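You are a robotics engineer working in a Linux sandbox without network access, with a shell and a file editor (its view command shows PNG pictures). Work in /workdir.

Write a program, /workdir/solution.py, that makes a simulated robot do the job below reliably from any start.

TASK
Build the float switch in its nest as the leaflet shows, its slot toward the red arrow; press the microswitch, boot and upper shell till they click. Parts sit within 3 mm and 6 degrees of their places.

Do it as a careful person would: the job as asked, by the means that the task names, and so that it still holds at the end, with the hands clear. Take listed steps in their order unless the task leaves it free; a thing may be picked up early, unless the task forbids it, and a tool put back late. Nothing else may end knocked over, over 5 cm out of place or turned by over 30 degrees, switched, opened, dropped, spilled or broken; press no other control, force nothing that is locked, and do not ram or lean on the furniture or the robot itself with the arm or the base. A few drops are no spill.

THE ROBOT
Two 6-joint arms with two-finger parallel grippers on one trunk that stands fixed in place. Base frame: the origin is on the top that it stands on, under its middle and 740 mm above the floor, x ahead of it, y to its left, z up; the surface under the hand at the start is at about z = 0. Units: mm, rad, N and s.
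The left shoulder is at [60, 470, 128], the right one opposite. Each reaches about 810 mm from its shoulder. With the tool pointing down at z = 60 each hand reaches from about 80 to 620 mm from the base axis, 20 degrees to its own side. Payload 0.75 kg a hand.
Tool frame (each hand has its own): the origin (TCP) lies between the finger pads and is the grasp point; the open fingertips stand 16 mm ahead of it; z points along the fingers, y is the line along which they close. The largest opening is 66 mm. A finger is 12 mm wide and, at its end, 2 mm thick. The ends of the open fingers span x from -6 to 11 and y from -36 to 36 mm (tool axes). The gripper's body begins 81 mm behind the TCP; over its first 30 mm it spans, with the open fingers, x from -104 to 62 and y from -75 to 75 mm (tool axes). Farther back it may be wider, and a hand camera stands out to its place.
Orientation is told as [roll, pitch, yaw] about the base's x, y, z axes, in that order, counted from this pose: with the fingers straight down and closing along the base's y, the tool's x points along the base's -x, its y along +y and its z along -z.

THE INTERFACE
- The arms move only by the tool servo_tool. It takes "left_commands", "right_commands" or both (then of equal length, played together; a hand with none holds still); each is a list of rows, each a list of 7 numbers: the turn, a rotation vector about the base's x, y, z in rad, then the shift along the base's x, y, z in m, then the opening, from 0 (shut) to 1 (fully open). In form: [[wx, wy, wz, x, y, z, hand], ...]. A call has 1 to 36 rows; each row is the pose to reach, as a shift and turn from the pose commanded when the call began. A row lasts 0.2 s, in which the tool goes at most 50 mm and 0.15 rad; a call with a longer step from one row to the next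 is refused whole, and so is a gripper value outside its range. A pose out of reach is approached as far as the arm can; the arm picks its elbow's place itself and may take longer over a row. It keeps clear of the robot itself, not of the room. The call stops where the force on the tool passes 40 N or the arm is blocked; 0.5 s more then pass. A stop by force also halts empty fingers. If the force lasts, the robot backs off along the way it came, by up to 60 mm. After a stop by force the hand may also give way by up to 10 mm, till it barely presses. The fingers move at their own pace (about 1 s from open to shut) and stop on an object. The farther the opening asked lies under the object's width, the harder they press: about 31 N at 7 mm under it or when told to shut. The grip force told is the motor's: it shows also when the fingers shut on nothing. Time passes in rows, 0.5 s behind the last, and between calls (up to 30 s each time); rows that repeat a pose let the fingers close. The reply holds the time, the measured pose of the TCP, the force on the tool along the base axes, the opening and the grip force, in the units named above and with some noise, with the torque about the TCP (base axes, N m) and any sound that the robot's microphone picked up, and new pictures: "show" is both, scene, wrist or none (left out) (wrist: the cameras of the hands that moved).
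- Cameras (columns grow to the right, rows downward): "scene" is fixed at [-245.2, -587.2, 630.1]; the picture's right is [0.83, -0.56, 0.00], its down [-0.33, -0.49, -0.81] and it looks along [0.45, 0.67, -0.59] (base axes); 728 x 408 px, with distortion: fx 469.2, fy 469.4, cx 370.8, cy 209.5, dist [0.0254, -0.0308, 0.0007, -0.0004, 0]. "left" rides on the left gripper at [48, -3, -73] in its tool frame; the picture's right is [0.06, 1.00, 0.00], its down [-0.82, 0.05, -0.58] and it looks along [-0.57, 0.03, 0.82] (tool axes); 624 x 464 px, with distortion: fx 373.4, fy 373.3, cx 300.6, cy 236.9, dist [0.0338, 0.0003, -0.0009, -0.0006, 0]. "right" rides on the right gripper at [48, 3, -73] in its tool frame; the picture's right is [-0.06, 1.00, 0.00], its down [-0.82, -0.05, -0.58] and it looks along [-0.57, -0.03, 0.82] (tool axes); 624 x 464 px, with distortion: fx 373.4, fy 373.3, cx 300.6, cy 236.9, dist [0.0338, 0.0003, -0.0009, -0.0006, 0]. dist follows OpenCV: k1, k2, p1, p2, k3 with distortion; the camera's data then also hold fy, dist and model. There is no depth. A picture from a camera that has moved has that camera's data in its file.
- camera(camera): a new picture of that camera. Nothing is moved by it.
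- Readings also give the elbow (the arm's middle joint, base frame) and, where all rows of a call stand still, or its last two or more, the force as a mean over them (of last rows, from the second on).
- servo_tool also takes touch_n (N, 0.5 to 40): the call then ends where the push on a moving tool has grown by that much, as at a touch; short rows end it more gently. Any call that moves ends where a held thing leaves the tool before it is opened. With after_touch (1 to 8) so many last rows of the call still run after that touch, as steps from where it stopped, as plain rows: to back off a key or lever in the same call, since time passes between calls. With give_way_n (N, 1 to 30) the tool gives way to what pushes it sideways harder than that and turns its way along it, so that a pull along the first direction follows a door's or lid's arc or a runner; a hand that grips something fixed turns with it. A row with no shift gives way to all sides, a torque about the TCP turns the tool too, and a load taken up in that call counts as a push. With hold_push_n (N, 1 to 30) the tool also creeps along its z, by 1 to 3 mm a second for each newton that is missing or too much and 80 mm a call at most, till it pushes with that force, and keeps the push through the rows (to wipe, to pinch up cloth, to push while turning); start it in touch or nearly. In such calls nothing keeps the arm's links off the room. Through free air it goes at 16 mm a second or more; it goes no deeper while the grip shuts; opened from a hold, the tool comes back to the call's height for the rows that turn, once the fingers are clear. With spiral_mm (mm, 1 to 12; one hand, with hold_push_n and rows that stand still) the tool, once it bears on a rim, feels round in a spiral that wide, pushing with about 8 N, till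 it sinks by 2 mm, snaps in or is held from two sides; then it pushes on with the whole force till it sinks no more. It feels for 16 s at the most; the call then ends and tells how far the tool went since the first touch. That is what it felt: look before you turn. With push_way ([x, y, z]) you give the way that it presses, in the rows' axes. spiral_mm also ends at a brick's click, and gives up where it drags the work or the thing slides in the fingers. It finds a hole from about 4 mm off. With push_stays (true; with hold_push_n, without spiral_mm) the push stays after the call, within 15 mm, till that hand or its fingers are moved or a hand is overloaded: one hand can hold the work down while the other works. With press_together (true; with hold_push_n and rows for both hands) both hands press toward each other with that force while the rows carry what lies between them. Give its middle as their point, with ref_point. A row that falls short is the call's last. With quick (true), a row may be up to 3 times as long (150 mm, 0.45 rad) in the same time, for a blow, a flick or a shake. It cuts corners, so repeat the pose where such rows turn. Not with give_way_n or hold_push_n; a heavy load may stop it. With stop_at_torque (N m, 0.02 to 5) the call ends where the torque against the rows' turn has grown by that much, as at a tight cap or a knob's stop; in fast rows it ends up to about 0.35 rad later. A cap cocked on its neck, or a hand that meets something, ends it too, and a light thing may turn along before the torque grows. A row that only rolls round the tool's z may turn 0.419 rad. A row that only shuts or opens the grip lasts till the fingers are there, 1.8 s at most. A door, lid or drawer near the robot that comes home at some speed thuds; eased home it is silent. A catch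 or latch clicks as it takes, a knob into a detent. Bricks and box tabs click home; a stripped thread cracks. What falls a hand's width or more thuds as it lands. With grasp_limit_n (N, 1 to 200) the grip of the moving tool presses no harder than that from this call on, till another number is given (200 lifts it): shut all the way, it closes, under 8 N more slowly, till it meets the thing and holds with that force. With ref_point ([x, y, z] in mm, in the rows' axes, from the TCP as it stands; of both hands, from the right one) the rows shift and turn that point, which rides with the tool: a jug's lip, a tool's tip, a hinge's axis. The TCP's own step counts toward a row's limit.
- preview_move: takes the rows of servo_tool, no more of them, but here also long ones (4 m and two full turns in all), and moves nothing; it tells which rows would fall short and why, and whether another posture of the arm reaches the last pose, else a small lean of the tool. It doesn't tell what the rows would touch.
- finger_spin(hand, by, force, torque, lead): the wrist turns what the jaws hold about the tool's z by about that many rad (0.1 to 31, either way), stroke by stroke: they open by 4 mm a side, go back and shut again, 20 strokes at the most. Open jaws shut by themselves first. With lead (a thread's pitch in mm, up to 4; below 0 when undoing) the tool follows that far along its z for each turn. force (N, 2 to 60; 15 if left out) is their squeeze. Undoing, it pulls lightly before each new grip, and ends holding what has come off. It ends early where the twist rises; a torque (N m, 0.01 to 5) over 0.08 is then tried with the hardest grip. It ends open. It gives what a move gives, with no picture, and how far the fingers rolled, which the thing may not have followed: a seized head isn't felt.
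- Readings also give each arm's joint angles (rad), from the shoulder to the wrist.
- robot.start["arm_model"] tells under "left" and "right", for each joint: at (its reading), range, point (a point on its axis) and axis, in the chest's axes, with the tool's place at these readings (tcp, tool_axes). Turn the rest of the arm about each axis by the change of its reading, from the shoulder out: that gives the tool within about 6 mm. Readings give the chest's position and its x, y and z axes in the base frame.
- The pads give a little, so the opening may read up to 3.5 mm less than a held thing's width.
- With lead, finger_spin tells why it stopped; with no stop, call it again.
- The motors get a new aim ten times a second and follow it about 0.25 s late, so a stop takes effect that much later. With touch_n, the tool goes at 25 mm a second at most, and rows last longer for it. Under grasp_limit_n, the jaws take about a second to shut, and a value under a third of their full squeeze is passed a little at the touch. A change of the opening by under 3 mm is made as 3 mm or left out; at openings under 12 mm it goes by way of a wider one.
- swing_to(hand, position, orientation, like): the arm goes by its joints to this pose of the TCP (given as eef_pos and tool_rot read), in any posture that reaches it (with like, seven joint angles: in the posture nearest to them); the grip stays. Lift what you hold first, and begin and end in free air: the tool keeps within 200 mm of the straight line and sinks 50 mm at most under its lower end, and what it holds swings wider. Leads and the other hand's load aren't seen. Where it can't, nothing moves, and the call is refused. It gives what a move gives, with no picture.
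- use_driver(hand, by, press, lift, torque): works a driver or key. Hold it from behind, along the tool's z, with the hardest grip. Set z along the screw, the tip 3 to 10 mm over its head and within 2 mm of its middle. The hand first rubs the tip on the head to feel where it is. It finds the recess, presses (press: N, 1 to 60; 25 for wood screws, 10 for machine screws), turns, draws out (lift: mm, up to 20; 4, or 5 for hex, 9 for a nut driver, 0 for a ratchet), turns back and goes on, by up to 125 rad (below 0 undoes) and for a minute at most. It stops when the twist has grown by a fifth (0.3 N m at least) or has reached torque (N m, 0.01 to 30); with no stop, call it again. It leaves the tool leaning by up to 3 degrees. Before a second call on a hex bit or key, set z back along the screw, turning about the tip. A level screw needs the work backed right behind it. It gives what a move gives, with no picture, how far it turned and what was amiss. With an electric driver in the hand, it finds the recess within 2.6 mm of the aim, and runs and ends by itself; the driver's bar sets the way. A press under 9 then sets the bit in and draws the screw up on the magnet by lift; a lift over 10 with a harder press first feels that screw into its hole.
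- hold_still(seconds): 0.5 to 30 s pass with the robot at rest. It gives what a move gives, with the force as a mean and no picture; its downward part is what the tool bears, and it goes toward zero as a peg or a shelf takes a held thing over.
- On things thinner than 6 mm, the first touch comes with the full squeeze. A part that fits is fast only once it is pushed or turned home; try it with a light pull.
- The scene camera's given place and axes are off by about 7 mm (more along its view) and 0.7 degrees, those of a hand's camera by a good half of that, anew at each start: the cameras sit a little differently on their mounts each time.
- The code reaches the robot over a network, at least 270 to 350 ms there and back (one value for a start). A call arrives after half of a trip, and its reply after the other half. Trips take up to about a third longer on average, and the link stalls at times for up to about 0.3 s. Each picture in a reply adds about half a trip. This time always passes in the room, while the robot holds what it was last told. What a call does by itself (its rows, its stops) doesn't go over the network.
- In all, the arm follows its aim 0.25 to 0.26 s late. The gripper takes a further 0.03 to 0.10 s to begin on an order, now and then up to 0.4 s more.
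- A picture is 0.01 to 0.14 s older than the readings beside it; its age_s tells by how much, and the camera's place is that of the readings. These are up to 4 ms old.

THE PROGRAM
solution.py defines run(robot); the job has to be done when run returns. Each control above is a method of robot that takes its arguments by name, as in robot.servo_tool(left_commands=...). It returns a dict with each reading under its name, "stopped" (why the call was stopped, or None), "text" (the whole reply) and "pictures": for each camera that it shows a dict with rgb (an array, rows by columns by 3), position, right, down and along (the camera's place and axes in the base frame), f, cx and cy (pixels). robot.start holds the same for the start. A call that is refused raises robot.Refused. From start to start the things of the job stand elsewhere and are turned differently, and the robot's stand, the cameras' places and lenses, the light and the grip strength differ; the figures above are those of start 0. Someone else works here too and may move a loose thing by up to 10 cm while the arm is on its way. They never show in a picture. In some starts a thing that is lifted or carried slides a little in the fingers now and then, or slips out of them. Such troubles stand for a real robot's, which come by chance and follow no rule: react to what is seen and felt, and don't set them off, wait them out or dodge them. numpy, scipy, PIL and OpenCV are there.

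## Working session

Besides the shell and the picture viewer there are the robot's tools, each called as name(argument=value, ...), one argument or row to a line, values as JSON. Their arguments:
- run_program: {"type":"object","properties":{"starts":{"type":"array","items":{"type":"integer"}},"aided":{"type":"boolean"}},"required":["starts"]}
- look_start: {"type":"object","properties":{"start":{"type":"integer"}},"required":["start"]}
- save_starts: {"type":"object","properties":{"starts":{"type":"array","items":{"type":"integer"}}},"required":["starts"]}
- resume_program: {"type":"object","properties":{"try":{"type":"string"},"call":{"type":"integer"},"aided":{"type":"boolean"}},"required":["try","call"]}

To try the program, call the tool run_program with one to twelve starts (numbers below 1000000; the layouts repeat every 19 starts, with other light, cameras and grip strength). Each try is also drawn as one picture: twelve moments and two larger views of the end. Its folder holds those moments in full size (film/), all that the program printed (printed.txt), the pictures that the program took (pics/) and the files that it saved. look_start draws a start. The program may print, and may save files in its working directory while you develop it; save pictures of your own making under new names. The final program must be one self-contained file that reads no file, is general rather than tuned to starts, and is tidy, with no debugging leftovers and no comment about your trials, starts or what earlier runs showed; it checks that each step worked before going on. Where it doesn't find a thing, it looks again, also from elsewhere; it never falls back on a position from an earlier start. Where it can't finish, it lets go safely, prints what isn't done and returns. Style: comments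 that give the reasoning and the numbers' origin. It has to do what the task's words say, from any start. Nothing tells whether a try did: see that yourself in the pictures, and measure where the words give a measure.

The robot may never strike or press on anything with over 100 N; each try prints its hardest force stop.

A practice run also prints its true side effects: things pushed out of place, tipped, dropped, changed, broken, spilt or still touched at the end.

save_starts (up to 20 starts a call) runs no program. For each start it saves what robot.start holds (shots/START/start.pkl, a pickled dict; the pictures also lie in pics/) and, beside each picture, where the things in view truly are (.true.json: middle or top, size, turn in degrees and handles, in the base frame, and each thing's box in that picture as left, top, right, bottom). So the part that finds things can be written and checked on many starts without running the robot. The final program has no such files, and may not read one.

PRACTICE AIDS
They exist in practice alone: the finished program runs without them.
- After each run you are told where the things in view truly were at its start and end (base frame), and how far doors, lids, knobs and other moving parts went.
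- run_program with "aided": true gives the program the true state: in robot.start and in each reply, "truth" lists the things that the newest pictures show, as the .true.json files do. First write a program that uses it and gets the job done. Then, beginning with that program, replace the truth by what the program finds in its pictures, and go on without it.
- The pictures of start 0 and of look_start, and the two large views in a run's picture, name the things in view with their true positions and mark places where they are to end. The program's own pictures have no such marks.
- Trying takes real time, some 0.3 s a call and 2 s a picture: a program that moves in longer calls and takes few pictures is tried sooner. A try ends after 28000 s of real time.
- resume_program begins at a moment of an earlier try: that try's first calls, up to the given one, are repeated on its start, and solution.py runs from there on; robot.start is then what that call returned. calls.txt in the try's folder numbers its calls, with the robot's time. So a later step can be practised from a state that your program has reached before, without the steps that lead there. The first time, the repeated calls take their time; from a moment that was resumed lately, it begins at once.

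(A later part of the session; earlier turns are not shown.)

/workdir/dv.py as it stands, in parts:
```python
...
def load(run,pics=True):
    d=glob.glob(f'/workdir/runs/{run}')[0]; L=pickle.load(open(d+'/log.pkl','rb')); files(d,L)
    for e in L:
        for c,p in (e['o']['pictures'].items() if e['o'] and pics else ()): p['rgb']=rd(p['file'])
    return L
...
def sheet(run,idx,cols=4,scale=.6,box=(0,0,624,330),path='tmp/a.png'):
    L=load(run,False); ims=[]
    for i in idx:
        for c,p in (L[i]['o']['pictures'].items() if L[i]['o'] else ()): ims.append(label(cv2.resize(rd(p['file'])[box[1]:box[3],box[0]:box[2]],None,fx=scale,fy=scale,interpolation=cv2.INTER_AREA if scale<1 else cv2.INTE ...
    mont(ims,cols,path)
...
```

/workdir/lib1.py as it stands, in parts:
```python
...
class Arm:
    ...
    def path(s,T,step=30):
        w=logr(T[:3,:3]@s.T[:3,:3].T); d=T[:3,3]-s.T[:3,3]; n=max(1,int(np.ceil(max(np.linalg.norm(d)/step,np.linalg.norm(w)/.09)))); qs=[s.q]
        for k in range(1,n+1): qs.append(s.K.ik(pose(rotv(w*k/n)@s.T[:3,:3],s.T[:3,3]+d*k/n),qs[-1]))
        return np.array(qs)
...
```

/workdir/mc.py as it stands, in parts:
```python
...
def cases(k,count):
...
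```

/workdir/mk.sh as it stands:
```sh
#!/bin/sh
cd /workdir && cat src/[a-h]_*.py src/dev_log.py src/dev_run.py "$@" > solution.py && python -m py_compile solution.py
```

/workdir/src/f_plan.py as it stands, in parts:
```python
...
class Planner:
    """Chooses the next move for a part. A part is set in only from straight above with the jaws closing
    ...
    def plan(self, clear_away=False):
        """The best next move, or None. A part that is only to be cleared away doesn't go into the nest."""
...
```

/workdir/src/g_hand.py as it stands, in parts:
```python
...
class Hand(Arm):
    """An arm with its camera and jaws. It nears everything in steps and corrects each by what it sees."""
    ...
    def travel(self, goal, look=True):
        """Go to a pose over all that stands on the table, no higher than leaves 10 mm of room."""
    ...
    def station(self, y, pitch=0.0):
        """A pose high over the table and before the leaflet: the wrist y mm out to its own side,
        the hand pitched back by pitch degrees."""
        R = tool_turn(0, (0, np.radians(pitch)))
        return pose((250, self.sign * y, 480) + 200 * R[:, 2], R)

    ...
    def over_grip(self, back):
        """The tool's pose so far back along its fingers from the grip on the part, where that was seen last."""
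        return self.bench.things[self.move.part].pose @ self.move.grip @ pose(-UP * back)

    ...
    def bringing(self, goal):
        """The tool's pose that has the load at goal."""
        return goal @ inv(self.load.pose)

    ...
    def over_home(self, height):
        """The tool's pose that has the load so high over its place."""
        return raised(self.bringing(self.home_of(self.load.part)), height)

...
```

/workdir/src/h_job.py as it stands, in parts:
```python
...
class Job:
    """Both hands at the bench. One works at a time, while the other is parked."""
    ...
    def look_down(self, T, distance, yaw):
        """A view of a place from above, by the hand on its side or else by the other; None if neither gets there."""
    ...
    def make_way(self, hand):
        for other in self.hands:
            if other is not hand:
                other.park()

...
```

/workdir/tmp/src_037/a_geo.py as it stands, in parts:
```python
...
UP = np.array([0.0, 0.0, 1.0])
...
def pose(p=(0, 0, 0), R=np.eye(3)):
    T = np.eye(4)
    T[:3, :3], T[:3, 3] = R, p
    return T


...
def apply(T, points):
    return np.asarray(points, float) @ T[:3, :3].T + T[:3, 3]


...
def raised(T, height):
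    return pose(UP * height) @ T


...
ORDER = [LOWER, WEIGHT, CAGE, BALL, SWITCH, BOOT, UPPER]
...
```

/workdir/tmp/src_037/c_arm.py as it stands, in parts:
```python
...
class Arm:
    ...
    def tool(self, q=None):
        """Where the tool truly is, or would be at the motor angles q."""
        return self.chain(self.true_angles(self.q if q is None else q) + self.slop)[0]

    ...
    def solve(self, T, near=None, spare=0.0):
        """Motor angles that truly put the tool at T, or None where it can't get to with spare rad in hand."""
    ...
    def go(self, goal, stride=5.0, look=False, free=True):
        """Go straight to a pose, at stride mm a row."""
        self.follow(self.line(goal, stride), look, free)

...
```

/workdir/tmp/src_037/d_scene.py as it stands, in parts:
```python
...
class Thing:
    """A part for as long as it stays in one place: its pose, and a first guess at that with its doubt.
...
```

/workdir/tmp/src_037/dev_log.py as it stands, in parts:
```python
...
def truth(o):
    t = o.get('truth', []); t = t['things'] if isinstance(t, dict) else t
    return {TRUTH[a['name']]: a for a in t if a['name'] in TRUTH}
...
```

```bash
cd /workdir && python ev.py 038 | grep -v slide | cut -c1-130 > tmp/ev.txt; for s in 2 7 12 18; do echo "=== $s"; grep -E "EXPERIMENT|on top|dragged|TROUBLE" runs/038_start$s/trace.txt | cut -c1-150; done; cat tmp/ev.txt
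```

```text
=== 2
  38 EXPERIMENT drag lower shell lean 39 width 0 from [169.4 128.4   7.5] to [180.  210.    7.5]
  42    on top 0.0 0 [ 0.2 -0.1 -0.   0.3  0.3 -5.2] [-1.7  0.9 -2.9]
  43    dragged 0.0 [ 0.4 -0.6 -0.   1.1 -0.1 -6. ] [ 3.1 -2.5 -4.5]
  63 EXPERIMENT drag weight lean -46 width 38 from [336.7 131.4  12. ] to [390. 180.  12.]
  68    on top 35.5 38.01354020737921 [ 0.2  0.1 -0.3 -1.1  0.6  0.6] [-2.9 -0.8 -2.2]
  69    dragged 35.5 [ 0.3  0.2 -0.7 -0.5  0.4  0.2] [-2.5  0.5 -2.4]
  89 EXPERIMENT drag cage lean 25 width 43 from [389.9  -3.5  11.1] to [420.  -90.   11.1]
  95    on top 38.6 43.40865806739463 [-0.1  0.2  0.3 -0.8 -0.3  1.6] [ 1.6  1.8 -0.6]
  96    dragged 38.6 [ 0.   0.4  0.4 -1.8  0.1 -0.3] [ 5.3  3.6 -0.5]
 117 EXPERIMENT drag ball lean 25 width 19 from [392.2 106.    9.5] to [390.   30.    9.5]
 123    on top 17.2 18.864847305367135 [-0.   0.1  0.3  0.   1.1  2.7] [-4.4  4.3 -1.4]
 124    dragged 17.2 [-0.1  0.1  0.3  0.6  2.   3.2] [-1.5  4.9 -1. ]
 139 EXPERIMENT drag microswitch lean 25 width 38 from [ 210.  -175.5    6. ] to [ 270. -240.    6.]
 145    on top 0.0 37.541109049174906 [-0.2 -0.   0.2 -1.4 -1.3  0.6] [-0.3  2.3 -1. ]
 146    dragged 0.0 [-0.3 -0.1  0.2 -1.4 -0.7  0.1] [-0.5  0.6 -0.5]
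 197 EXPERIMENT drag boot lean 39 width 21 from [331.7 -84.1  10.9] to [ 300.  -150.    10.9]
 202    on top 18.7 20.516304239644448 [-0.2  0.  -0.1 -0.1  0.2  1. ] [0.6 0.7 0.2]
 203    dragged 18.7 [-0.   0.2 -0.1 -0.3  1.2  0.4] [0.6 3.7 0.6]
 226 EXPERIMENT drag upper shell lean 39 width 0 from [157.  -16.6  15.6] to [150.   60.   15.6]
 231    on top 0.0 0 [-1.5 -0.1  0.3  1.3 -3.9  3.4] [ 2.5 -3.7  6.2]
 232    dragged 0.0 [-1.7 -0.1  0.2  0.5 -4.8  3.3] [ 0.7 -7.3 -1.4]
=== 7
  51 EXPERIMENT drag lower shell lean 32 width 0 from [289.6 198.2   7.5] to [300.  120.    7.5]
  53 TROUBLE the lower shell lies elsewhere than was thought
  69 EXPERIMENT drag weight lean -46 width 39 from [133.2  75.1  12. ] to [210.  90.  12.]
  69 TROUBLE the left hand has no free way there
 100 EXPERIMENT drag cage lean -39 width 45 from [ 402.  -118.1   11.1] to [ 390.  -210.    11.1]
 106    on top 26.6 45.27987045708914 [-0.1 -0.1 -0.1 -0.6  0.1  0.8] [-4.1 -0.7 -0.3]
 107    dragged 26.6 [ 0.  -0.  -0.8 -0.1  0.1  0.3] [0.6 0.6 0.4]
 125 EXPERIMENT drag ball lean 25 width 19 from [173.6  18.6   9.5] to [180.  -60.    9.5]
 130 TROUBLE the right arm stopped short: stopped in row 2 (right hand): the held thing left the tool; the commanded pose is now the measured one
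 185 EXPERIMENT drag microswitch lean -39 width 37 from [ 299.5 -240.3    6.1] to [ 270.  -300.     6.1]
 190    on top 31.7 36.80571799356528 [-0.1 -0.   0.   1.2  0.   1.6] [-1.   0.5 -0.7]
 191    dragged 31.7 [-0.1  0.2  0.2  1.1 -0.3  0.4] [ 4.2 -0.9 -1.8]
 222 EXPERIMENT drag boot lean 25 width 27 from [ 354.8 -275.5   11. ] to [ 300. -330.   11.]
 228    on top 19.1 27.070762121082442 [-0.   0.1 -0.1 -0.6  0.3  0.7] [ 3.8 -0.2 -1. ]
 229    dragged 19.1 [ 0.1  0.3 -0.1 -1.4  0.5  0.5] [ 3.2 -0.6 -0.3]
 250 EXPERIMENT drag upper shell lean 32 width 0 from [ 125.1 -162.3   15.5] to [ 150.  -240.    15.5]
 254    on top 0.0 0 [ 1.2 -0.2 -0.2  1.1  3.6  2.2] [ 0.7 -6.2 15.7]
 255    dragged 0.0 [ 1.4 -0.6 -0.   2.4  5.3  3.2] [3.2 3.5 1.9]
 265 TROUBLE the right arm stopped short: stopped in row 13 (right hand): the held thing left the tool; the commanded pose is now the measured one
=== 12
  38 EXPERIMENT drag lower shell lean 32 width 0 from [286.  367.8   7.5] to [240.  300.    7.5]
  42    on top 0.0 0 [-0.  -0.2  0.1 -0.4 -0.5 -4.1] [-4.5  4.8  2.4]
  43    dragged 0.0 [ 0.5  0.1  0.5 -0.5  0.5 -6.4] [ 0.3  3.6 -4.4]
  64 EXPERIMENT drag weight lean -52 width 22 from [370.4 234.6  11.9] to [330.  300.   11.9]
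  69    on top 17.8 22.35882239846619 [ 0.2  0.2  0.1 -0.4 -0.3  1.2] [-0.5 -0.4 -3.4]
  70    dragged 17.8 [ 0.1  0.3 -0.1 -0.7 -1.   1. ] [-1.5 -0.9 -0.3]
  93 EXPERIMENT drag cage lean 25 width 46 from [386.  -18.8  11.1] to [330.  -90.   11.1]
  98    on top 38.1 45.65858931089282 [ 0.3  0.1  0.1 -0.6  1.3 -0.2] [ 0.2 -1.8 -1.8]
  99    dragged 38.1 [ 0.1  0.1 -0.  -1.2  0.6  2.8] [  4.5 -13.4   1.6]
 142 EXPERIMENT drag ball lean -39 width 19 from [406.6 303.    9.5] to [360.  240.    9.5]
 148    on top 17.1 19.07382411381241 [ 0.1  0.1  0.2 -0.3 -0.7  2.2] [ 0.1 -0.9 -0.4]
 149    dragged 17.1 [ 0.3  0.2  0.4 -0.2 -0.2  1.7] [ 0.2  0.  -1.2]
 211 EXPERIMENT drag boot lean 25 width 31 from [198.9 -20.7  11. ] to [180.  60.  11.]
 217    on top 22.7 31.44865430164396 [-0.1 -0.   0.1  0.2  0.3  3.2] [ 2.8 -5.8 -0.3]
 218    dragged 22.7 [0.2 0.1 0.3 0.9 1.7 1.2] [ 3.  -2.5 -3.3]
 246 EXPERIMENT drag upper shell lean 39 width 0 from [ 196.  -124.7   15.5] to [ 270.  -120.    15.5]
 251    on top 0.0 0 [ 0.8  0.2 -0.4  2.8  1.8  3.1] [ 5.8  0.4 10.7]
 252    dragged 0.0 [ 0.6  0.3 -0.2  1.6  2.8  3.7] [ 1.3 -0.8 -0.5]
=== 18
  38 EXPERIMENT drag lower shell lean 39 width 0 from [220.7 167.    7.5] to [300.  180.    7.5]
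  42    on top 0.0 0 [-0.   0.1 -0.1  0.3 -0.5 -4.1] [ 5.8 -6.7 -0.9]
  43    dragged 0.0 [ 0.1  0.4  0.1 -1.5 -2.4 -7.5] [ 1.4 -3.1 -2.1]
  63 EXPERIMENT drag weight lean 39 width 38 from [405.8 226.3  12. ] to [330. 180.  12.]
  68    on top 35.3 37.868500744860455 [ 0.2  0.3  0.2 -0.6  1.2  0. ] [-0.6  1.8 -2.9]
  69    dragged 35.3 [ 0.3  0.4  0.3 -0.7  1.5 -0.4] [-0.5  5.1  0.2]
  88 EXPERIMENT drag cage lean -39 width 48 from [195.5  -1.6  11.1] to [180.  120.   11.1]
  93    on top 46.2 47.73427772461751 [-0.1  0.1  0.3  0.5 -0.2  2.4] [-0.6  0.1 -2.4]
  95    dragged 46.2 [-0.1  0.2  0.5  1.7 -0.8  2.5] [ 0.5 -0.5 -1. ]
 116 EXPERIMENT drag ball lean -52 width 19 from [239.2  99.4   9.5] to [300.  150.    9.5]
 121    on top 17.1 19.09999999999999 [ 0.1  0.2 -0.3 -0.4  0.4  0.9] [ 4.1 -4.1 -2.1]
 122    dragged 17.1 [ 0.3  0.4 -0.1 -1.   0.8  0.2] [-4.1  3.  -1.5]
 137 EXPERIMENT drag microswitch lean 39 width 34 from [406.1  18.4   6.1] to [390.   90.    6.1]
 143    on top 18.8 33.81867164931753 [ 0.1 -0.1  0.2 -0.5 -0.6  1.9] [-2.4  0.9 -1.5]
 144    dragged 18.8 [ 0.  -0.2  0.3  0.5 -2.1  3.3] [-0.1 -1.8 -1.4]
 191 EXPERIMENT drag boot lean 32 width 27 from [ 260.3 -135.5   10.9] to [ 270.  -210.    10.9]
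 197    on top 22.4 26.804833210262544 [ 0.1  0.1  0.3 -0.8 -0.1  1.3] [ 3.3  4.3 -0.2]
 198    dragged 22.4 [ 0.   0.1  0.2 -1.1  0.4  0.5] [ 1.7  1.8 -0.4]
 217 EXPERIMENT drag upper shell lean 32 width 0 from [165.4 -99.   15.4] to [ 150.  -180.    15.4]
 222    on top 0.0 0 [ 1.2 -0.3 -0.2  2.3  2.8  2.2] [3.4 1.4 7.5]
 223    dragged 0.0 [ 1.5 -0.8 -0.1  3.5  4.   3. ] [ 2.2  5.8 -1. ]
== 038_start2
45 t189 [find lower shell] moved lower shell [163. 131.   8.] -> [175. 213.   8.] tilt 0
72 t277 [find weight] moved weight [331. 133.  12.] -> [383. 182.  12.] tilt 0
99 t364 [find cage] moved cage [384.  -2.  11.] -> [412. -90.  11.] tilt 0
127 t461 [find ball] moved ball [387. 108.  10.] -> [384.  33.  10.] tilt 1
149 t532 [find microswitch] moved microswitch [ 203. -174.    6.] -> [ 202. -151.    6.] tilt 90
207 t714 [find boot] moved boot [334. -78.  11.] -> [ 302. -144.   11.] tilt 0
234 t800 [find upper shell] moved upper shell [151. -15.  16.] -> [143.  52.  16.] tilt 0
== 038_start7
53 t213 [pick lower shell] moved lower shell [290. 196.   8.] -> [336. 167.   8.] tilt 0
110 t386 [find cage] moved cage [ 398. -122.   11.] -> [ 384. -210.   11.] tilt 0
130 t450 [pick ball] STOP stopped in row 2 (right hand): the held thing left the tool; the comma
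136 t469 [find ball] moved ball [172.  18.  10.] -> [142. 354.  10.] tilt 64
194 t669 [find microswitch] moved microswitch [ 293. -243.    6.] -> [ 264. -302.    6.] tilt 90
232 t788 [find boot] moved boot [ 341. -285.   11.] -> [ 288. -337.   11.] tilt 0
257 t870 [find upper shell] moved upper shell [ 120. -162.   16.] -> [ 144. -229.   16.] tilt 0
265 t896 [in upper shell] STOP stopped in row 13 (right hand): the held thing left the tool; the comm
== 038_start12
45 t192 [find lower shell] moved lower shell [282. 369.   8.] -> [236. 304.   8.] tilt 0
73 t284 [find weight] moved weight [367. 237.  12.] -> [322. 300.  12.] tilt 0
104 t372 [find cage] moved cage [384. -17.  11.] -> [333. -88.  11.] tilt 0
152 t527 [find ball] moved ball [400. 305.  10.] -> [356. 243.  10.] tilt 4
221 t756 [find boot] moved boot [189. -27.  11.] -> [170.  55.  11.] tilt 0
254 t861 [find upper shell] moved upper shell [ 195. -125.   16.] -> [ 265. -114.   16.] tilt 0
== 038_start18
45 t190 [find lower shell] moved lower shell [219. 170.   8.] -> [296. 181.   8.] tilt 0
72 t281 [find weight] moved weight [404. 231.  12.] -> [328. 185.  12.] tilt 0
99 t361 [find cage] moved cage [197.   0.  11.] -> [181. 122.  11.] tilt 0
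126 t454 [find ball] moved ball [240. 102.  10.] -> [307. 154.  10.] tilt 4
147 t527 [find microswitch] moved microswitch [407.  23.   6.] -> [389.  92.   6.] tilt 90
201 t706 [find boot] moved boot [ 254. -131.   11.] -> [ 263. -205.   11.] tilt 0
225 t783 [find upper shell] moved upper shell [168. -97.  16.] -> [ 159. -168.   16.] tilt 0
```

resume_program(
  try="037_start9",
  call=209,
  aided=true,
)

```text
start 9: the program ran to its end; ended at 928 s after 75 calls; force stops 0; side effects: none; picture: runs/039_start9/film.png
truly, at the start (base frame, mm): lower float shell middle [145.0, 45.0, 8.0], turned -118.0 degrees; ballast weight middle [376.0, 31.0, 12.0], turned -86.0 degrees; ball cage middle [214.0, 262.0, 11.0], turned 88.0 degrees; steel ball middle [300.0, 192.0, 10.0], turned -111.0 degrees; microswitch middle [346.0, 191.0, 6.0], turned 77.0 degrees; cable boot middle [99.0, -68.0, 11.0], turned 42.0 degrees; upper float shell middle [184.0, -235.0, 16.0], turned 151.0 degrees; float switch leaflet middle [587.0, -62.0, 133.0], turned -96.0 degrees
truly, at the end (base frame, mm): lower float shell middle [289.0, 19.0, 16.0], turned -90.0 degrees; ballast weight middle [289.0, 58.0, 24.0], turned -90.0 degrees; ball cage middle [290.0, 26.0, 23.0], turned -90.0 degrees; steel ball middle [290.0, 26.0, 25.0], turned 158.0 degrees; microswitch middle [289.0, -3.0, 22.0], turned -90.0 degrees; cable boot middle [289.0, -31.0, 23.0], turned -90.0 degrees; upper float shell middle [289.0, 19.0, 33.0], turned -90.0 degrees
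The float switch is built.
  75 END cpu 10 clock 928.3 pics 33
```

```bash
cd /workdir && grep -E "MOVE|EXPERIMENT|on top|dragged|TROUBLE|locate boot|instead" runs/039_start9/trace.txt | cut -c1-150; python - <<'E'
from dv import *
L=load('039_start9',False); print([(e['i'],e['tag']) for e in L if e['o'] and e['o']['pictures']][:12])
sheet('039_start9',range(1,22),4,.55,(0,0,624,464))
E
```

```text
   0 MOVE boot right [ 150. -120.   -0.] tilt 46 cost 9.1 at [  16.7 -134.3   -0. ]
   2     locate boot 0.76 1.0 [ 0.4 -0.4  0.   0.3  0.4 -1. ]
   3     locate boot 0.75 1.0 [ 0.3 -0.3 -0.3 -0.7  0.1 -0.3]
   6    on top 18.8 29.775468833794314 [ 0.1 -0.2  0.1  0.4 -0.3  1.7] [ 0.8  1.2 -0.3]
   8    dragged 18.8 [-0.  -0.2 -0.1  1.3 -0.1  1.8] [ 1.   2.5 -1.8]
  12     locate boot 0.0 1.0 [ 0.  -0.  -6.9  4.  -0.8  1.9]
  12     instead ((0.62), (0.84), array([  0. ,  -0. , -16.5,  38.6,   1.6,  -0. ]))
  12 MOVE boot right into nest tilt 0 cost 4.4 at [ 148.5 -120.6   -0. ]
  13     locate boot 0.79 1.0 [-0.3  0.  -0.1  0.1 -0.2  0.1]
  14     locate boot 0.75 1.0 [-0.  -0.1  0.2 -0.1  0.1  0.1]
  15     locate boot 0.75 1.0 [ 0.1 -0.1  0.1 -0.1  0.2 -0.1]
  31 EXPERIMENT drag upper shell lean 32 width 0 from [ 187.6 -236.6   15.5] to [ 240.  -180.    15.5]
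  31 MOVE upper shell right [ 240. -180.   -0.] tilt 32 cost 2.2 at [ 187.6 -236.6   -0. ]
  36    on top 0.0 0 [ 0.7 -0.4 -0.1  1.1  3.6  2.4] [ 3.5  8.4 16.7]
  37    dragged 0.0 [ 0.7  0.1 -0.1 -2.5  4.9  2.8] [-4.  -1.   2.5]
  39     instead ((0.42), (0.58), array([-0. ,  0. , -0.9, 19.1, 15.7, -0. ]))
  40     instead ((0.79), (0.97), array([-0. ,  0. , -0.9, 14.5, 15.7, -0. ]))
  54 MOVE upper shell right into nest tilt 0 cost 0.0 at [ 236.1 -178.6   -0. ]
[(0, ''), (2, 'pick boot'), (3, 'pick boot'), (12, 'find boot'), (13, 'pick boot'), (14, 'pick boot'), (15, 'pick boot'), (18, 'pick boot'), (19, 'in boot'), (20, 'in boot'), (21, 'in boot'), (22, 'in boot')]
```

View /workdir/tmp/a.png

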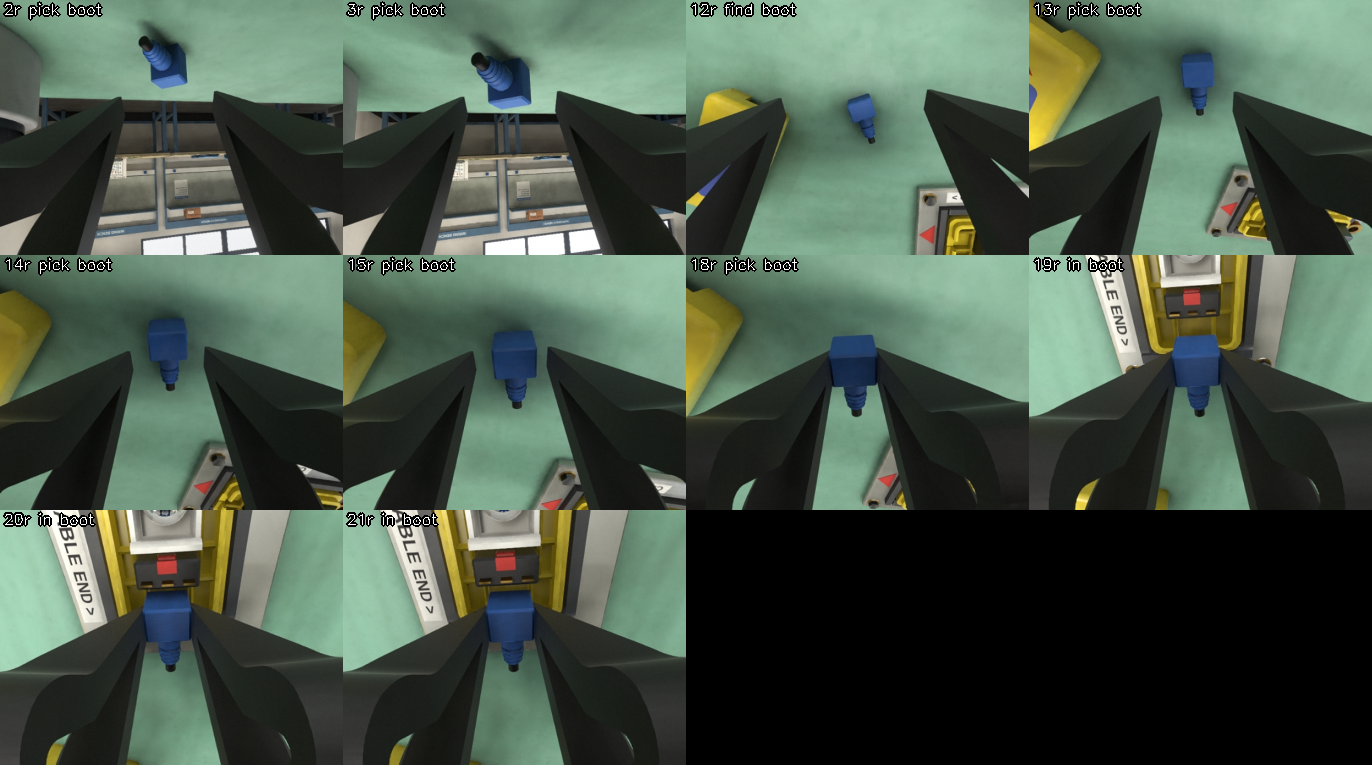

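```bash
cd /workdir && ./mk.sh && cat > mc3.py <<'E'
# kinematic dry run of the planned moves (travel, straight lines, look-down views) for moved parts
from mc import *
import t7, dv
dv.View=lambda arm: 'view'
def stub(h,B):
    h.bench=B; h.q=h.solve(h.station(360)); h.load=None; h.opening=h.aimed_opening=66
def fol(self,path,*a,**k): self.q=path[-1]
Hand.follow=fol
t7.Arm=Hand
def dry(B,arms,p):
    s=[]; job=Job.__new__(Job); job.hands=arms; job.bench=B
    for h in arms: stub(h,B)
    T=B.things[p].pose
    try:
        looks=[job.look_down(T,d,y) is not None for d,y in ((180,0),(290,0),(180,1.3))]
        if not any(looks): s.append('NOLOOK')
    except Trouble as t: s.append('LOOK:'+str(t)[-18:])
    for n in range(8):
        m=Planner(B,arms,p).plan()
        if not m: return s+['NONE']
        h=m.arm; h.move=m; T=B.things[p].pose; step='park'
        try:
            job.make_way(h); h.aimed_opening=m.opening
            step='to'; h.travel(h.over_grip(50)); step='in'; h.go(h.over_grip(0),8); h.opening=h.aimed_opening=m.width
            if isinstance(m,Drag):
                step='drag'; h.go(m.goal@m.grip); h.go(raised(h.tool(),40)); s.append('drag')
            else:
                h.load=Thing(p,inv(m.grip)); step='lift'; h.go(raised(h.tool(),30))
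                step='carry'; h.travel(h.over_home(32) if m.into_nest else raised(h.bringing(m.goal),20))
                step='down'; h.go(h.over_home(0) if m.into_nest else raised(h.bringing(m.goal),-6)); h.load=None
                step='out'; h.go(h.tool()@pose(-UP*35)); s.append('in' if m.into_nest else 'put')
        except Trouble as t:
            s.append(f'FAIL-{step}-'+('free' if 'free' in str(t) else 'straight')); B.failures.append(m); h.load=None; h.q=h.solve(h.station(360)); continue
        if m.into_nest: return s
        B.things[p]=Thing(p,m.goal)
    return s+['LOOP']
if __name__=='__main__':
    rows=[]
    for k in range(int(sys.argv[1]),19,2):
        t0=time.time()
        for n,(arms,B,p,T) in enumerate(cases(k,8)):
            B.failures=[]
            t1=time.time(); s=dry(B,arms,p); rows.append((k,n,p.name,apply(T,p.middle)[:2].round(),round(np.degrees(np.arctan2(T[1,1],T[0,1]))),s,round(time.time()-t1,1)))
        print(k,round(time.time()-t0),flush=True)
        pickle.dump(rows,open(f'tmp/mcd{sys.argv[1]}.pkl','wb'))
E
(python mc3.py 0 & python mc3.py 1; wait) 2>&1 | tail -30
```

```text
Still running in the background as job /tmp/bash_jobs.1000/d8b3dda03365 (pid 12573).
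```

```bash
cd /workdir && tail -5 /tmp/bash_jobs.1000/d8b3dda03365/stdout; python - <<'E'
import pickle
from collections import Counter
R=pickle.load(open('tmp/mcd0.pkl','rb'))+pickle.load(open('tmp/mcd1.pkl','rb'))
print(len(R),Counter(s for r in R for s in r[5]))
for r in R:
    if set(r[5])-{'in','put','drag'}: print(*r)
E
```

```text
12 88
14 25
17 91
16 38
18 60
1040 Counter({'in': 1040, 'put': 564, 'drag': 29})
```

```bash
cd /workdir && python - <<'E'
from dv import *
from collections import Counter
n=0; C=Counter()
for d in sorted(glob.glob('runs/0*_start*')):
    run=d.split('/')[1]
    if int(run[:3])<11 or not os.path.exists(d+'/log.pkl'): continue
    L=pickle.load(open(d+'/log.pkl','rb'))
    if L[0]['o']['clock']>1: continue
    n+=1
    for i,e in enumerate(L):
        o=e['o']
        if o and o.get('stopped') and 'held thing' in o['stopped']:
            name=e['tag'].split(' ',1)[-1]; C[name]+=1
            side='left' if 'left hand' in o['stopped'] else 'right'
            p=next((q for q in ORDER if q.name==name),None)
            later=next((truth(f['o'])[p] for f in L[i+1:] if f['o'] and f['o']['pictures'] and p in truth(f['o'])),None) if p else None
            at=np.array(o[side+'_eef_pos'])
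            print(run,i,e['tag'],at,later and np.array(later['centre']),later and round(norm(at[:2]-later['centre'][:2])),later and later['tilt'])
print(n,C)
E
```

```text
011_start5 58 in lower shell [295.1 238.9 301.2] [251.  76.  16.] 169 11
012_start1 66 in weight [298.6  53.8  74.1] [385.  49.  12.] 87 0
012_start4 216 put upper shell [ 223.3 -116.3   55.4] [ 200. -126.   16.] 25 0
012_start5 81 in cage [288.3 -30.6  50.6] [290. -24.  23.] 7 0
014_start17 73 in weight [203.1  94.1  75.3] [160. 108.   9.] 45 90
014_start18 166 pick upper shell [ 169.  -106.    57.9] [167. -97.  16.] 9 0
014_start19 186 pick upper shell [ 128.5 -251.6   57.9] [ 129. -254.   16.] 2 0
014_start5 64 in weight [353.   88.1  68. ] [363. 127.   9.] 40 90
014_start5 202 in upper shell [296.9 -40.9  76.2] [307. -62.  40.] 23 17
014_start6 175 pick upper shell [ 250.8 -182.8   55.3] [ 263. -180.   16.] 13 0
019_start25 60 pick weight [306.5 327.   60.2] [301. 329.  12.] 6 0
019_start33 68 in weight [335.9 -19.7  71.5] [384.  -6.   9.] 50 90
019_start33 284 in upper shell [ 246.5 -113.4   74.4] [ 203. -140.   20.] 51 9
021_start36 45 in lower shell [239.7 123.6  77.1] [246. 144.  12.] 21 9
021_start36 85 in weight [213.5  83.2  76.5] [115. 136.  12.] 112 180
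021_start36 113 put weight [147.7 151.9  52.6] [158. 162.  12.] 14 180
022_start50 63 in weight [358.  210.5  68.8] [365. 253.  12.] 43 0
022_start50 205 pick upper shell [ 200.9 -137.3   59.1] [ 198. -127.   16.] 11 0
022_start54 57 in lower shell [290.2  27.   67. ] [291.  39.  19.] 12 4
035_start1042 55 pick lower shell [251.7 222.5  53. ] [250. 222.   8.] 2 0
035_start1156 174 in upper shell [205.3 -91.2  97.1] [207. -88.  16.] 4 0
035_start1189 56 pick lower shell [336.7 -65.8  50.7] [340. -69.   8.] 5 0
037_start12 98 in cage [328.6  54.8 103.2] [412. 107.  11.] 98 0
037_start18 46 in lower shell [286.3  -3.   72.9] [278.  19.  22.] 24 0
037_start18 74 pick weight [401.4 235.8  59.4] [398. 227.  12.] 9 0
038_start7 130 pick ball [184.2   1.1  29.6] [142. 354.  10.] 355 64
038_start7 265 in upper shell [ 199.6 -171.3   80.3] [ 179. -172.   20.] 21 4
95 Counter({'weight': 9, 'upper shell': 9, 'lower shell': 6, 'cage': 2, 'ball': 1})
```

```bash
cd /workdir; cp -r src tmp/src_039; cat src/a_geo.py src/d_scene.py
```

```text
"""Builds the float switch in its nest, in the leaflet's order: lower shell, weight, cage, ball,
microswitch, boot, upper shell.

The arms' readings are some millimetres and degrees off, while the parts have half a millimetre of
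play in their pockets. So all is done by the hand cameras:

1. Both hands survey the table. Things are found by their colours and placed exactly by their edges.
2. All sightings go into one estimate of where the things are and how each arm's readings are off.
3. Each part is taken, put down on the way if it must be stood up or brought within better reach,
   lined up while the camera sees both it and its pocket, and pressed home.
4. Each step is checked by sight, by the jaws or by the click. After trouble the hand gets clear,
   the part is looked for anew, and the step is tried again.

Units are mm, rad and N. Poses are 4x4 matrices; a step is a rotation vector followed by a shift;
a doubt is a standard deviation or a covariance.
"""
from functools import lru_cache
from itertools import cycle, product

import cv2
import numpy as np
from numpy.linalg import inv, norm
from scipy.linalg import cho_factor, cho_solve
from scipy.spatial import ConvexHull, cKDTree

UP = np.array([0.0, 0.0, 1.0])


class Trouble(Exception):
    """A step went wrong in a way that looking and trying again may mend."""


class Moved(Trouble):
    """A part has been found elsewhere than the move was planned for."""


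class GiveUp(Exception):
    """The job can't be finished."""


# ---------------------------------------------------------------- poses

def turn(w):
    """The rotation matrix of a rotation vector."""
    return cv2.Rodrigues(np.array(w, float))[0]


def turn_of(R):
    """The rotation vector of a rotation matrix or pose."""
    return cv2.Rodrigues(np.array(R[:3, :3]))[0].ravel()


def pose(p=(0, 0, 0), R=np.eye(3)):
    T = np.eye(4)
    T[:3, :3], T[:3, 3] = R, p
    return T


def flat(x, y, z, yaw=0.0):
    """A level pose."""
    return pose((x, y, z), turn(UP * yaw))


def apply(T, points):
    return np.asarray(points, float) @ T[:3, :3].T + T[:3, 3]


def nudged(T, step):
    """T turned about its own origin by step[:3] and shifted by step[3:], both in the outer axes."""
    return pose(T[:3, 3] + step[3:], turn(step[:3]) @ T[:3, :3])


def step_to(goal, T):
    """The step for which nudged(T, step) is goal."""
    return np.concatenate([turn_of(goal[:3, :3] @ T[:3, :3].T), goal[:3, 3] - T[:3, 3]])


def raised(T, height):
    return pose(UP * height) @ T


def cross(a, b):
    """Like np.cross, which is slow on small arrays."""
    return a[..., [1, 2, 0]] * b[..., [2, 0, 1]] - a[..., [2, 0, 1]] * b[..., [1, 2, 0]]


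def squared_up(columns):
    """The rotation nearest to three axes that are given in rounded figures."""
    u, _, vt = np.linalg.svd(np.transpose(columns))
    return u @ vt


def hull(points):
    """The planes round some points, as rows of outward normal and offset."""
    return np.unique(ConvexHull(points).equations.round(3), axis=0)


def apart(a, b, lever):
    """How far two poses differ in mm, a turn counted at this lever."""
    return norm(step_to(a, b) * ([lever] * 3 + [1] * 3))


def turned_doubt(T, doubts):
    """The covariance of a step that has these standard deviations along T's own axes."""
    axes = np.kron(np.eye(2), T[:3, :3]) * doubts
    return axes @ axes.T


def ramp(x, zero, one):
    """A soft threshold: 0 at zero, 1 at one, and level beyond them."""
    return np.clip((x - zero) / (one - zero), 0, 1)


# ---------------------------------------------------------------- shapes

def rect(hx, hy, z, radius=0.0, corners=1, x=0.0, y=0.0):
    """A level rectangle by its half sizes, each corner rounded in so many points."""
    return np.array([[x + sx * (hx - radius) + radius * np.cos(a), y + sy * (hy - radius) + radius * np.sin(a), z]
                     for k, (sx, sy) in enumerate(((1, 1), (-1, 1), (-1, -1), (1, -1)))
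                     for a in np.linspace(0, np.pi / 2, corners) + k * np.pi / 2])


def circle(radius, z, corners=16, x=0.0, y=0.0):
    a = np.arange(corners) * 2 * np.pi / corners
    return np.c_[x + radius * np.cos(a), y + radius * np.sin(a), np.full(corners, z)]


def loft(colour, rings, capped=True):
    """The skin over a row of rings, as (colour, corners, faces). One ring gives a printed mark."""
    n, count = len(rings[0]), len(rings)
    faces = [[k * n + i, k * n + (i + 1) % n, (k + 1) * n + (i + 1) % n, (k + 1) * n + i]
             for k in range(count - 1) for i in range(n)]
    if capped:
        faces += [list(range((count - 1) * n, count * n))] + [list(range(n))[::-1]] * (count > 1)
    return colour, np.vstack(rings), faces


def block(colour, hx, hy, height, bevel=1.0):
    """A box by its half sizes, with all edges bevelled."""
    end, side = (hx - bevel, hy - bevel), (hx, hy)
    return loft(colour, [rect(*end, 0, 0.01, 2), rect(*side, bevel, bevel, 2),
                         rect(*side, height - bevel, bevel, 2), rect(*end, height, 0.01, 2)])


def beam(colour, axis, start, end, profile):
    """A prism along x (axis 0) or y (axis 1) with a profile of (sideways, z) points."""
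    ends = (start, end) if axis == 0 else (end, start)
    return loft(colour, [np.insert(np.array(profile, float), axis, at, axis=1) for at in ends])


def sphere(colour, radius, z):
    latitudes = np.linspace(0.15, np.pi - 0.15, 11)
    return loft(colour, [circle(radius * np.sin(a), z - radius * np.cos(a), 20) for a in latitudes])


def arrow(tip, base, half_width, z):
    """A printed red triangle that points along x."""
    return loft('red', [np.array([[tip, 0, z], [base, half_width, z], [base, -half_width, z]])])


class Mesh:
    """Coloured faces, and points strung along the edges between them."""

    def __init__(self, solids, spacing=1.5):
        self.faces, self.colours, self.normals, edges, base = [], [], [], {}, 0
        for colour, corners, faces in solids:
            for face in faces:
                rim = corners[face] - corners[face[0]]
                normal = cross(rim, np.roll(rim, -1, 0)).sum(0)
                face = [base + i for i in face]
                self.faces.append(face)
                self.colours.append(colour)
                self.normals.append(normal / norm(normal))
                for a, b in zip(face, face[1:] + face[:1]):
                    edges.setdefault((min(a, b), max(a, b)), []).append(self.normals[-1])
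            base += len(corners)
        self.corners, self.normals = np.vstack([solid[1] for solid in solids]), np.array(self.normals)
        self.middles = np.array([self.corners[face].mean(0) for face in self.faces])
        self.triangles = np.array([[f[0], f[i], f[i + 1]] for f in self.faces for i in range(1, len(f) - 1)])
        rows = []
        for (a, b), sides in edges.items():
            span = self.corners[b] - self.corners[a]
            count = int(norm(span) / spacing + 0.6)
            # The facets of a rounded surface (under 33 degrees apart) show only in the outline.
            sharp = len(sides) == 1 or sides[0] @ sides[1] < np.cos(np.radians(33))
            rows += [[*(self.corners[a] + span * (i + 0.5) / count), *(span / norm(span)), *sides[0], *sides[-1], sharp]
                     for i in range(count)]
        self.points, self.ways, self.left, self.right, sharp = np.split(np.array(rows), [3, 6, 9, 12], axis=1)
        self.sharp = sharp[:, 0] > 0

    def skin(self, spacing):
        """Points all over the faces and edges, about spacing mm apart."""
        a, b, c = self.corners[self.triangles].transpose(1, 0, 2)
        areas, random = norm(cross(b - a, c - a), axis=1) / 2, np.random.default_rng(0)
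        pick = random.choice(len(areas), int(3 * areas.sum() / spacing ** 2), p=areas / areas.sum())
        shares = random.dirichlet((1, 1, 1), len(pick))
        inner = (shares[:, :, None] * self.corners[self.triangles[pick]]).sum(1)
        points = np.vstack([self.corners, self.points, inner])
        return points[np.unique(np.round(points / spacing), axis=0, return_index=True)[1]]

    def front(self, T):
        """The triangles that face a camera in whose frame the mesh has the pose T."""
        triangles = apply(T, self.corners)[self.triangles]
        return triangles[np.linalg.det(triangles) < -1e-3]

    def edges_seen(self, T, screens=()):
        """Points and directions (own frame) of the edges that show, and whether each lies on an outline."""
        to_eye = inv(T)[:3, 3] - self.points
        left, right = (to_eye * self.left).sum(1) > 0, (to_eye * self.right).sum(1) > 0
        pick = np.flatnonzero((left != right) | (self.sharp & left))
        pick = pick[~hidden(apply(T, self.points[pick]), np.concatenate([self.front(T), *screens]))]
        return self.points[pick], self.ways[pick], (left != right)[pick]


def hidden(points, triangles):
    """Which points lie behind a triangle, seen from the origin; by 0.4 mm, so that no face hides its own edge."""
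    to_shares = inv(triangles.transpose(0, 2, 1)).astype(np.float32)
    nearer = (points * (1 - 0.4 / norm(points, axis=1))[:, None]).astype(np.float32).T
    a, b, c = (to_shares[:, k] @ nearer for k in range(3))
    return ((np.minimum(np.minimum(a, b), c) > 1e-5) & (a + b + c > 1)).any(0)


# ---------------------------------------------------------------- the parts
# Sizes are in mm, from fitting these shapes to close-up pictures. Each part's origin is the
# middle of its underside; x points to the cable end. The nest's origin is the top of its plate.

def nest_shape():
    """Plate, frame, arrow, brass ring and four bolts."""
    def frame(out, z):
        return rect(55.5 + out, 29.5 + out, z)
    ring = [circle(r, z, 20, -74.45) for r, z in ((9.6, 0), (9.6, 4.6), (5.4, 4.6), (5.4, 0))]
    bolts = [loft(None, [circle(5.65, z, 6, x, y) for z in (0, 4.7)]) for x in (-74, 74) for y in (-46.95, 46.95)]
    return [loft('pale', [rect(83.4, 56.4, -8), rect(83.4, 56.4, 0)]),
            loft('dull', [frame(8, 0), frame(8, 5.5), frame(2, 5.5), frame(0, 3.6), frame(0, 0)], False),
            arrow(82, 65, 13.7, 0.05), loft('yellow', ring, False)] + bolts


def lower_shape():
    """A tray (its wall as inset and height) with an arrow on the floor, and gabled ribs that form the pockets."""
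    def rib(axis, start, end, at):
        gable = (-1.32, 4.1), (1.32, 4.1), (1.32, 8.9), (0, 10.85), (-1.32, 8.9)
        return beam('yellow', axis, start, end, [(at + aside, z) for aside, z in gable])
    wall = (2, 0), (0, 3.4), (0, 9), (3.4, 9), (3.4, 13.8), (4.64, 15), (6.67, 15), (6.67, 4.1)
    tray = loft('yellow', [rect(55 - i, 29 - i, z, 7.1 - i if i < 5 else 3.85, 5) for i, z in wall])
    across = [rib(1, -22.3, 22.3, x) for x in (-27.72, 14.75, 30.22)]
    along = [rib(0, start, end, side * y) for side in (1, -1)
             for start, end, y in ((-48.3, -27.72, 19.75), (-27.72, 30.22, 15.73), (30.22, 48.3, 11.74))]
    return [tray, arrow(4, -16, 9, 4.15)] + across + along


def cage_shape():
    """Floor and sides end inside the walls they meet, as the corners between them hardly show."""
    end = [(17.1, 0), (19.5, 0), (19.5, 22), (17.1, 22)]
    side = [(10.2, 0), (14, 0), (14, CAGE_SIDE), (11.9, CAGE_SIDE), (10.2, 13.8)]
    walls = [beam('pale', axis, -half, half, [(sign * at, z) for at, z in profile][::sign])
             for axis, half, profile in ((1, 14, end), (0, 18, side)) for sign in (1, -1)]
    return [loft('pale', [rect(18, 12.5, CAGE_FLOOR)])] + walls


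def switch_shape():
    """Upright, with the terminals on top and the red button on its +x side."""
    terminals = [loft('brass', [rect(0.4, 2.5, z, x=-2.35, y=y) for z in (20, 25)]) for y in (-9.1, 0, 9.1)]
    lever, button = [rect(2.5, 4.1, z, x=3.6) for z in (19.8, 20.5)], [rect(0.55, 4, z, x=6.45) for z in (11, 17)]
    return [block('dull', 6, 14, 20), loft('red', lever), loft('red', button)] + terminals


def boot_shape():
    """A block with a tapering sleeve and a stub of cable along x."""
    def spindle(colour, profile):
        return loft(colour, [circle(r, x)[:, [2, 0, 1]] + [0, 0, 11] for r, x in profile])
    sleeve = (6, 8), (6, 15.5), (5.6, 16.3), (5.7, 19.65), (4.4, 26.65), (3.2, 28.1)
    return [block('blue', 8, 10, 22), spindle('blue', sleeve), spindle('dull', [(2.7, 28.1), (2.7, 33.8)])]


def upper_shape():
    """A rounded lid with a blue label and an arrow."""
    fillet = [(6.9 - 6.9 * np.cos(a), 24.1 + 6.9 * np.sin(a)) for a in np.linspace(0, np.pi / 2, 5)]
    return [loft('yellow', [rect(55 - i, 29 - i, z, max(7.3 - i, 1), 5) for i, z in [(0, 0)] + fillet]),
            loft('label', [rect(31, 15, 31.05, 6, 5, x=-6)]), arrow(44, 31, 9, 31.05)]


def finger_shape(opening, back=-23.0):
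    """Both fingers in the tool's frame: wedges that widen evenly from the tip to z = back."""
    tip, widening = np.array([-1.6, 8.4, -0.1, 1.45]), np.array([-14.6, 7.5, 4.1, 19.25]) / 39.8

    def section(z, side):
        x0, x1, y0, y1 = tip + widening * (TIP[2] - z)
        return np.array([[x, side * (y + opening / 2), z] for x, y in ((x1, y1), (x0, y1), (x0, y0), (x1, y0))])[::side]
    return [loft(None, [section(back, side), section(TIP[2], side)]) for side in (1, -1)]


class Part:
    def __init__(self, name, solids, size, colour, grip=0.0, place=np.eye(4), alike=False, clicks=False):
        self.name, self.mesh = name, Mesh(solids, 1.0 if size[0] < 50 else 2.0)
        self.size = np.array(size, float)  # of the body, without cable or terminals
        self.colour = colour               # the one that says where a search for it is worth while
        self.grip = grip                   # height of the fingertips on it: just clear of what it is set into
        self.place = place                 # in the lower shell's frame, and that one's in the nest's
        self.alike = alike                 # the same after half a turn
        self.clicks = clicks               # when it is pressed home
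        self.look = self.mesh              # what its colours are matched with
        self.feet = self.mesh.corners      # what it may rest on
        self.tones = {'dull' if name in ('steel', 'pale', 'glint') else name for name in self.mesh.colours if name}
        self.middle = UP * size[2] / 2
        self.reach = norm(self.mesh.corners[:, :2], axis=1).max()
        self.skin, self.hull = self.mesh.skin(max(2.5, self.reach / 25)), hull(self.mesh.corners)


TIP = np.array([3.4, 0.0, 16.8])   # the middle of the fingertips in the tool's frame
HALF_TURN = pose(R=turn(UP * np.pi))
NEST_TOP = 8.0                     # the nest's plate, over the table
FLOOR = 4.1                        # the lower shell's, over its underside
CAGE_FLOOR, CAGE_SIDE = 3.0, 16.7  # over the cage's underside

# The places are the middles of the lower shell's pockets. As in the leaflet, both shells' arrows point to the
# nest's, the weight lies at the far end, the microswitch's button faces the ball and the cable leaves by the slot.
NEST = Part('nest', nest_shape(), (167, 113, 0), 'red')
LOWER = Part('lower shell', lower_shape(), (110, 58, 15), 'yellow', 5.8)
WEIGHT = Part('weight', [block('steel', 9, 18, 24)], (18, 36, 24), 'steel', 13.5, flat(-38.5, 0, FLOOR), alike=True)
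CAGE = Part('cage', cage_shape(), (39, 28, 22), 'pale', 9.5, flat(-6.5, 0, FLOOR), alike=True)
BALL = Part('ball', [sphere('glint', 9.55, 9.5)], (19, 19, 19), 'glint', 6.5, flat(-6.5, 0, FLOOR + CAGE_FLOOR), alike=True)
SWITCH = Part('microswitch', switch_shape(), (12, 28, 20), 'dull', 9.5, flat(22.5, 0, FLOOR, np.pi), clicks=True)
BOOT = Part('boot', boot_shape(), (16, 20, 22), 'blue', 10.5, flat(40, 0, FLOOR), clicks=True)
UPPER = Part('upper shell', upper_shape(), (110, 58, 31), 'yellow', 11.0, flat(0, 0, 9), clicks=True)
ORDER = [LOWER, WEIGHT, CAGE, BALL, SWITCH, BOOT, UPPER]

SWITCH.feet = SWITCH.feet[SWITCH.feet[:, 0] < 6.5]  # the button gives way under it
# The ball's rim mirrors what it lies on and so hardly shows; the half of its picture that mirrors the room does.
BALL.look = Mesh([loft(None, [circle(10, 8)]), sphere('glint', 6.6, 13)])
# The leaflet's origin is the middle of its front foot; it leans away along x. Its place is found only
# to about 15 mm, so the hand keeps clear of a larger one.
LEAFLET = Part('leaflet', [beam('pale', 1, -210, 210, [(0, 0), (193, 0), (193, 265)])], (193, 420, 265), 'pale')
LEAFLET.skin = LEAFLET.skin * [1, 1.1, 1] - ramp(LEAFLET.skin[:, 2:], 0, 50) * [20, 0, 0]


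# ---------------------------------------------------------------- what the cameras have seen

class View:
    """A hand camera's picture with the motor angles it was taken at."""

    def __init__(self, arm):
        self.arm, self.q, self.slop, self.settled = arm, arm.q, np.zeros(6), False
        self.picture = Picture(arm.reply['pictures'][arm.side])
        self.opening = max(arm.opening, 0)
        tone = self.picture.table_tone()
        self.table_tone = arm.table_tone = arm.table_tone if tone is None else tone
        self.screens = []  # what the hand holds
        self.cover()

    def chain(self):
        return self.arm.chain(self.arm.true_angles(self.q) + self.slop)

    def camera(self):
        """Where the camera truly was, by the latest estimate."""
        return self.chain()[0] @ self.arm.camera_mount()

    def cover(self):
        """Mark what the fingers and their slides hide."""
        slides = [loft(None, [rect(18, 45, z, x=-7, y=side * (50 + self.opening / 2)) for z in (-55, -27)])
                  for side in (1, -1)]
        for solids in (finger_shape(self.opening, -55), slides):
            self.picture.paint(self.picture.covered, Mesh(solids, 30), inv(self.arm.camera_mount()), 4)

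    @lru_cache(2)
    def colours(self):
        return self.picture.colours(self.table_tone)


class Thing:
    """A part for as long as it stays in one place: its pose, and a first guess at that with its doubt.
    Unless told otherwise, it lies flat on the table, at any place and turn."""

    def __init__(self, part, T, doubt=(0.002, 0.002, 1, 50, 50, 0.1)):
        self.part, self.pose, self.guess, self.doubt = part, T, T, np.array(doubt, float)


class Scene:
    """Finds by least squares, from all sightings together, where the things are and how each arm's
    readings and camera mount are off. The readings alone put the hand some degrees and mm wrong."""

    SLOP = 0.0012  # rad per joint and picture that this model leaves unexplained; the encoders step by 0.0015

    def __init__(self, arms):
        self.arms, self.sightings = arms, []
        self.lasting = None  # so many first sightings stay; of the others the latest 50, to keep solving quick

    def add(self, view, thing, fit):
        """Keep an edge fit of a thing (None: of the view's own fingers)."""
        offset, doubt = fit.verdict()
        self.sightings.append((view, thing, fit.T, offset, np.linalg.cholesky(inv(doubt)).T))

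    def solve(self, rounds=2):
        """Gauss-Newton rounds over the arms' errors, the things' poses and the views' slop."""
        if self.lasting:
            del self.sightings[self.lasting:-50]
        views = list(dict.fromkeys(s[0] for s in self.sightings))
        things = list(dict.fromkeys(s[1] for s in self.sightings if s[1]))
        members = [*self.arms, *things, *views]
        doubts = [Arm.DOUBT] * len(self.arms) + [t.doubt for t in things] + [np.full(6, self.SLOP)] * len(views)
        ends = np.cumsum([len(d) for d in doubts])
        slots = {m: np.arange(end - len(d), end) for m, d, end in zip(members, doubts, ends)}
        stiffness = np.concatenate(doubts) ** -2.0
        for _ in range(rounds):
            H = np.diag(stiffness)
            pull = -stiffness * np.concatenate([arm.errors for arm in self.arms]
                                               + [step_to(thing.pose, thing.guess) for thing in things]
                                               + [view.slop for view in views])
            chains = {view: (*view.chain(), view.arm.levers(view.q + view.arm.errors[:6])) for view in views}
            for view, thing, seen, offset, whiten in self.sightings:
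                tool, axes, pivots, levers = chains[view]
                camera, target = tool @ view.arm.camera_mount(), thing.pose if thing else tool
                rest = whiten @ (offset - step_to(inv(camera) @ target, seen))
                # How the pose that is seen changes with each joint's angle and with the camera's mount.
                own, origin = tool[:3, :3].T, target[:3, 3]
                joints = -np.c_[axes, cross(axes, origin - pivots)].T * bool(thing)
                mount = -np.block([[own, cross(own, origin - camera[:3, 3])], [np.zeros((3, 3)), own]]).T
                J, at = [joints, mount, joints * levers, joints], [slots[view.arm], slots[view]]
                if thing:
                    J, at = J + [np.eye(6)], at + [slots[thing]]
                J, at = whiten @ np.kron(np.eye(2), camera[:3, :3].T) @ np.hstack(J), np.concatenate(at)
                # A sighting that is some 7 doubts off the others loses its say, once its view has had one round.
                weight = 1 / (1 + rest @ rest / 50) if view.settled else 1
                H[np.ix_(at, at)] += weight * J.T @ J
                pull[at] += weight * J.T @ rest
            step = cho_solve(cho_factor(H), pull)
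            for arm in self.arms:
                arm.errors = arm.errors + step[slots[arm]]
            for thing in things:
                thing.pose = nudged(thing.pose, step[slots[thing]])
            for view in views:
                view.slop, view.settled = view.slop + step[slots[view]], True

    def sight_fingers(self, view):
        """The fingers' outline ties the camera to the tool; tells whether it is seen. The camera may sit 10 mm off
        sideways, which is 50 pixels, and 20 mm along its view, which changes their size more than one fit takes up."""
        mesh, fits = Mesh(finger_shape(view.opening, -10), 0.7), []
        for farther in range(-18, 19, 6):
            T = pose(UP * farther) @ inv(view.arm.camera_mount())
            fit = EdgeFit(view.picture, mesh, T, mask=0 * view.picture.covered)
            keep = fit.outline & (fit.points[:, 2] > -8)
            fit.points, fit.ways, fit.outline = fit.points[keep], fit.ways[keep], fit.outline[keep]
            fit.slide(60)
            fits.append(fit.refine(fit.T, np.diag([0.01] * 3 + [3, 3, 5]) ** 2, (8, 6, 4, 3, 2, 1.5, 1, 1)))
        fit = max(fits, key=lambda fit: fit.score)
        trace('    fingers', round(fit.score, 2), step_to(fit.T, inv(view.arm.mount)) * DEG)
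        # The right fit has over 90 % of the outline on contrast; with one of its four long edges astray, about 75 %.
        if fit.score > 0.85:
            self.add(view, None, fit)
            self.solve()
        return fit.score > 0.85
```

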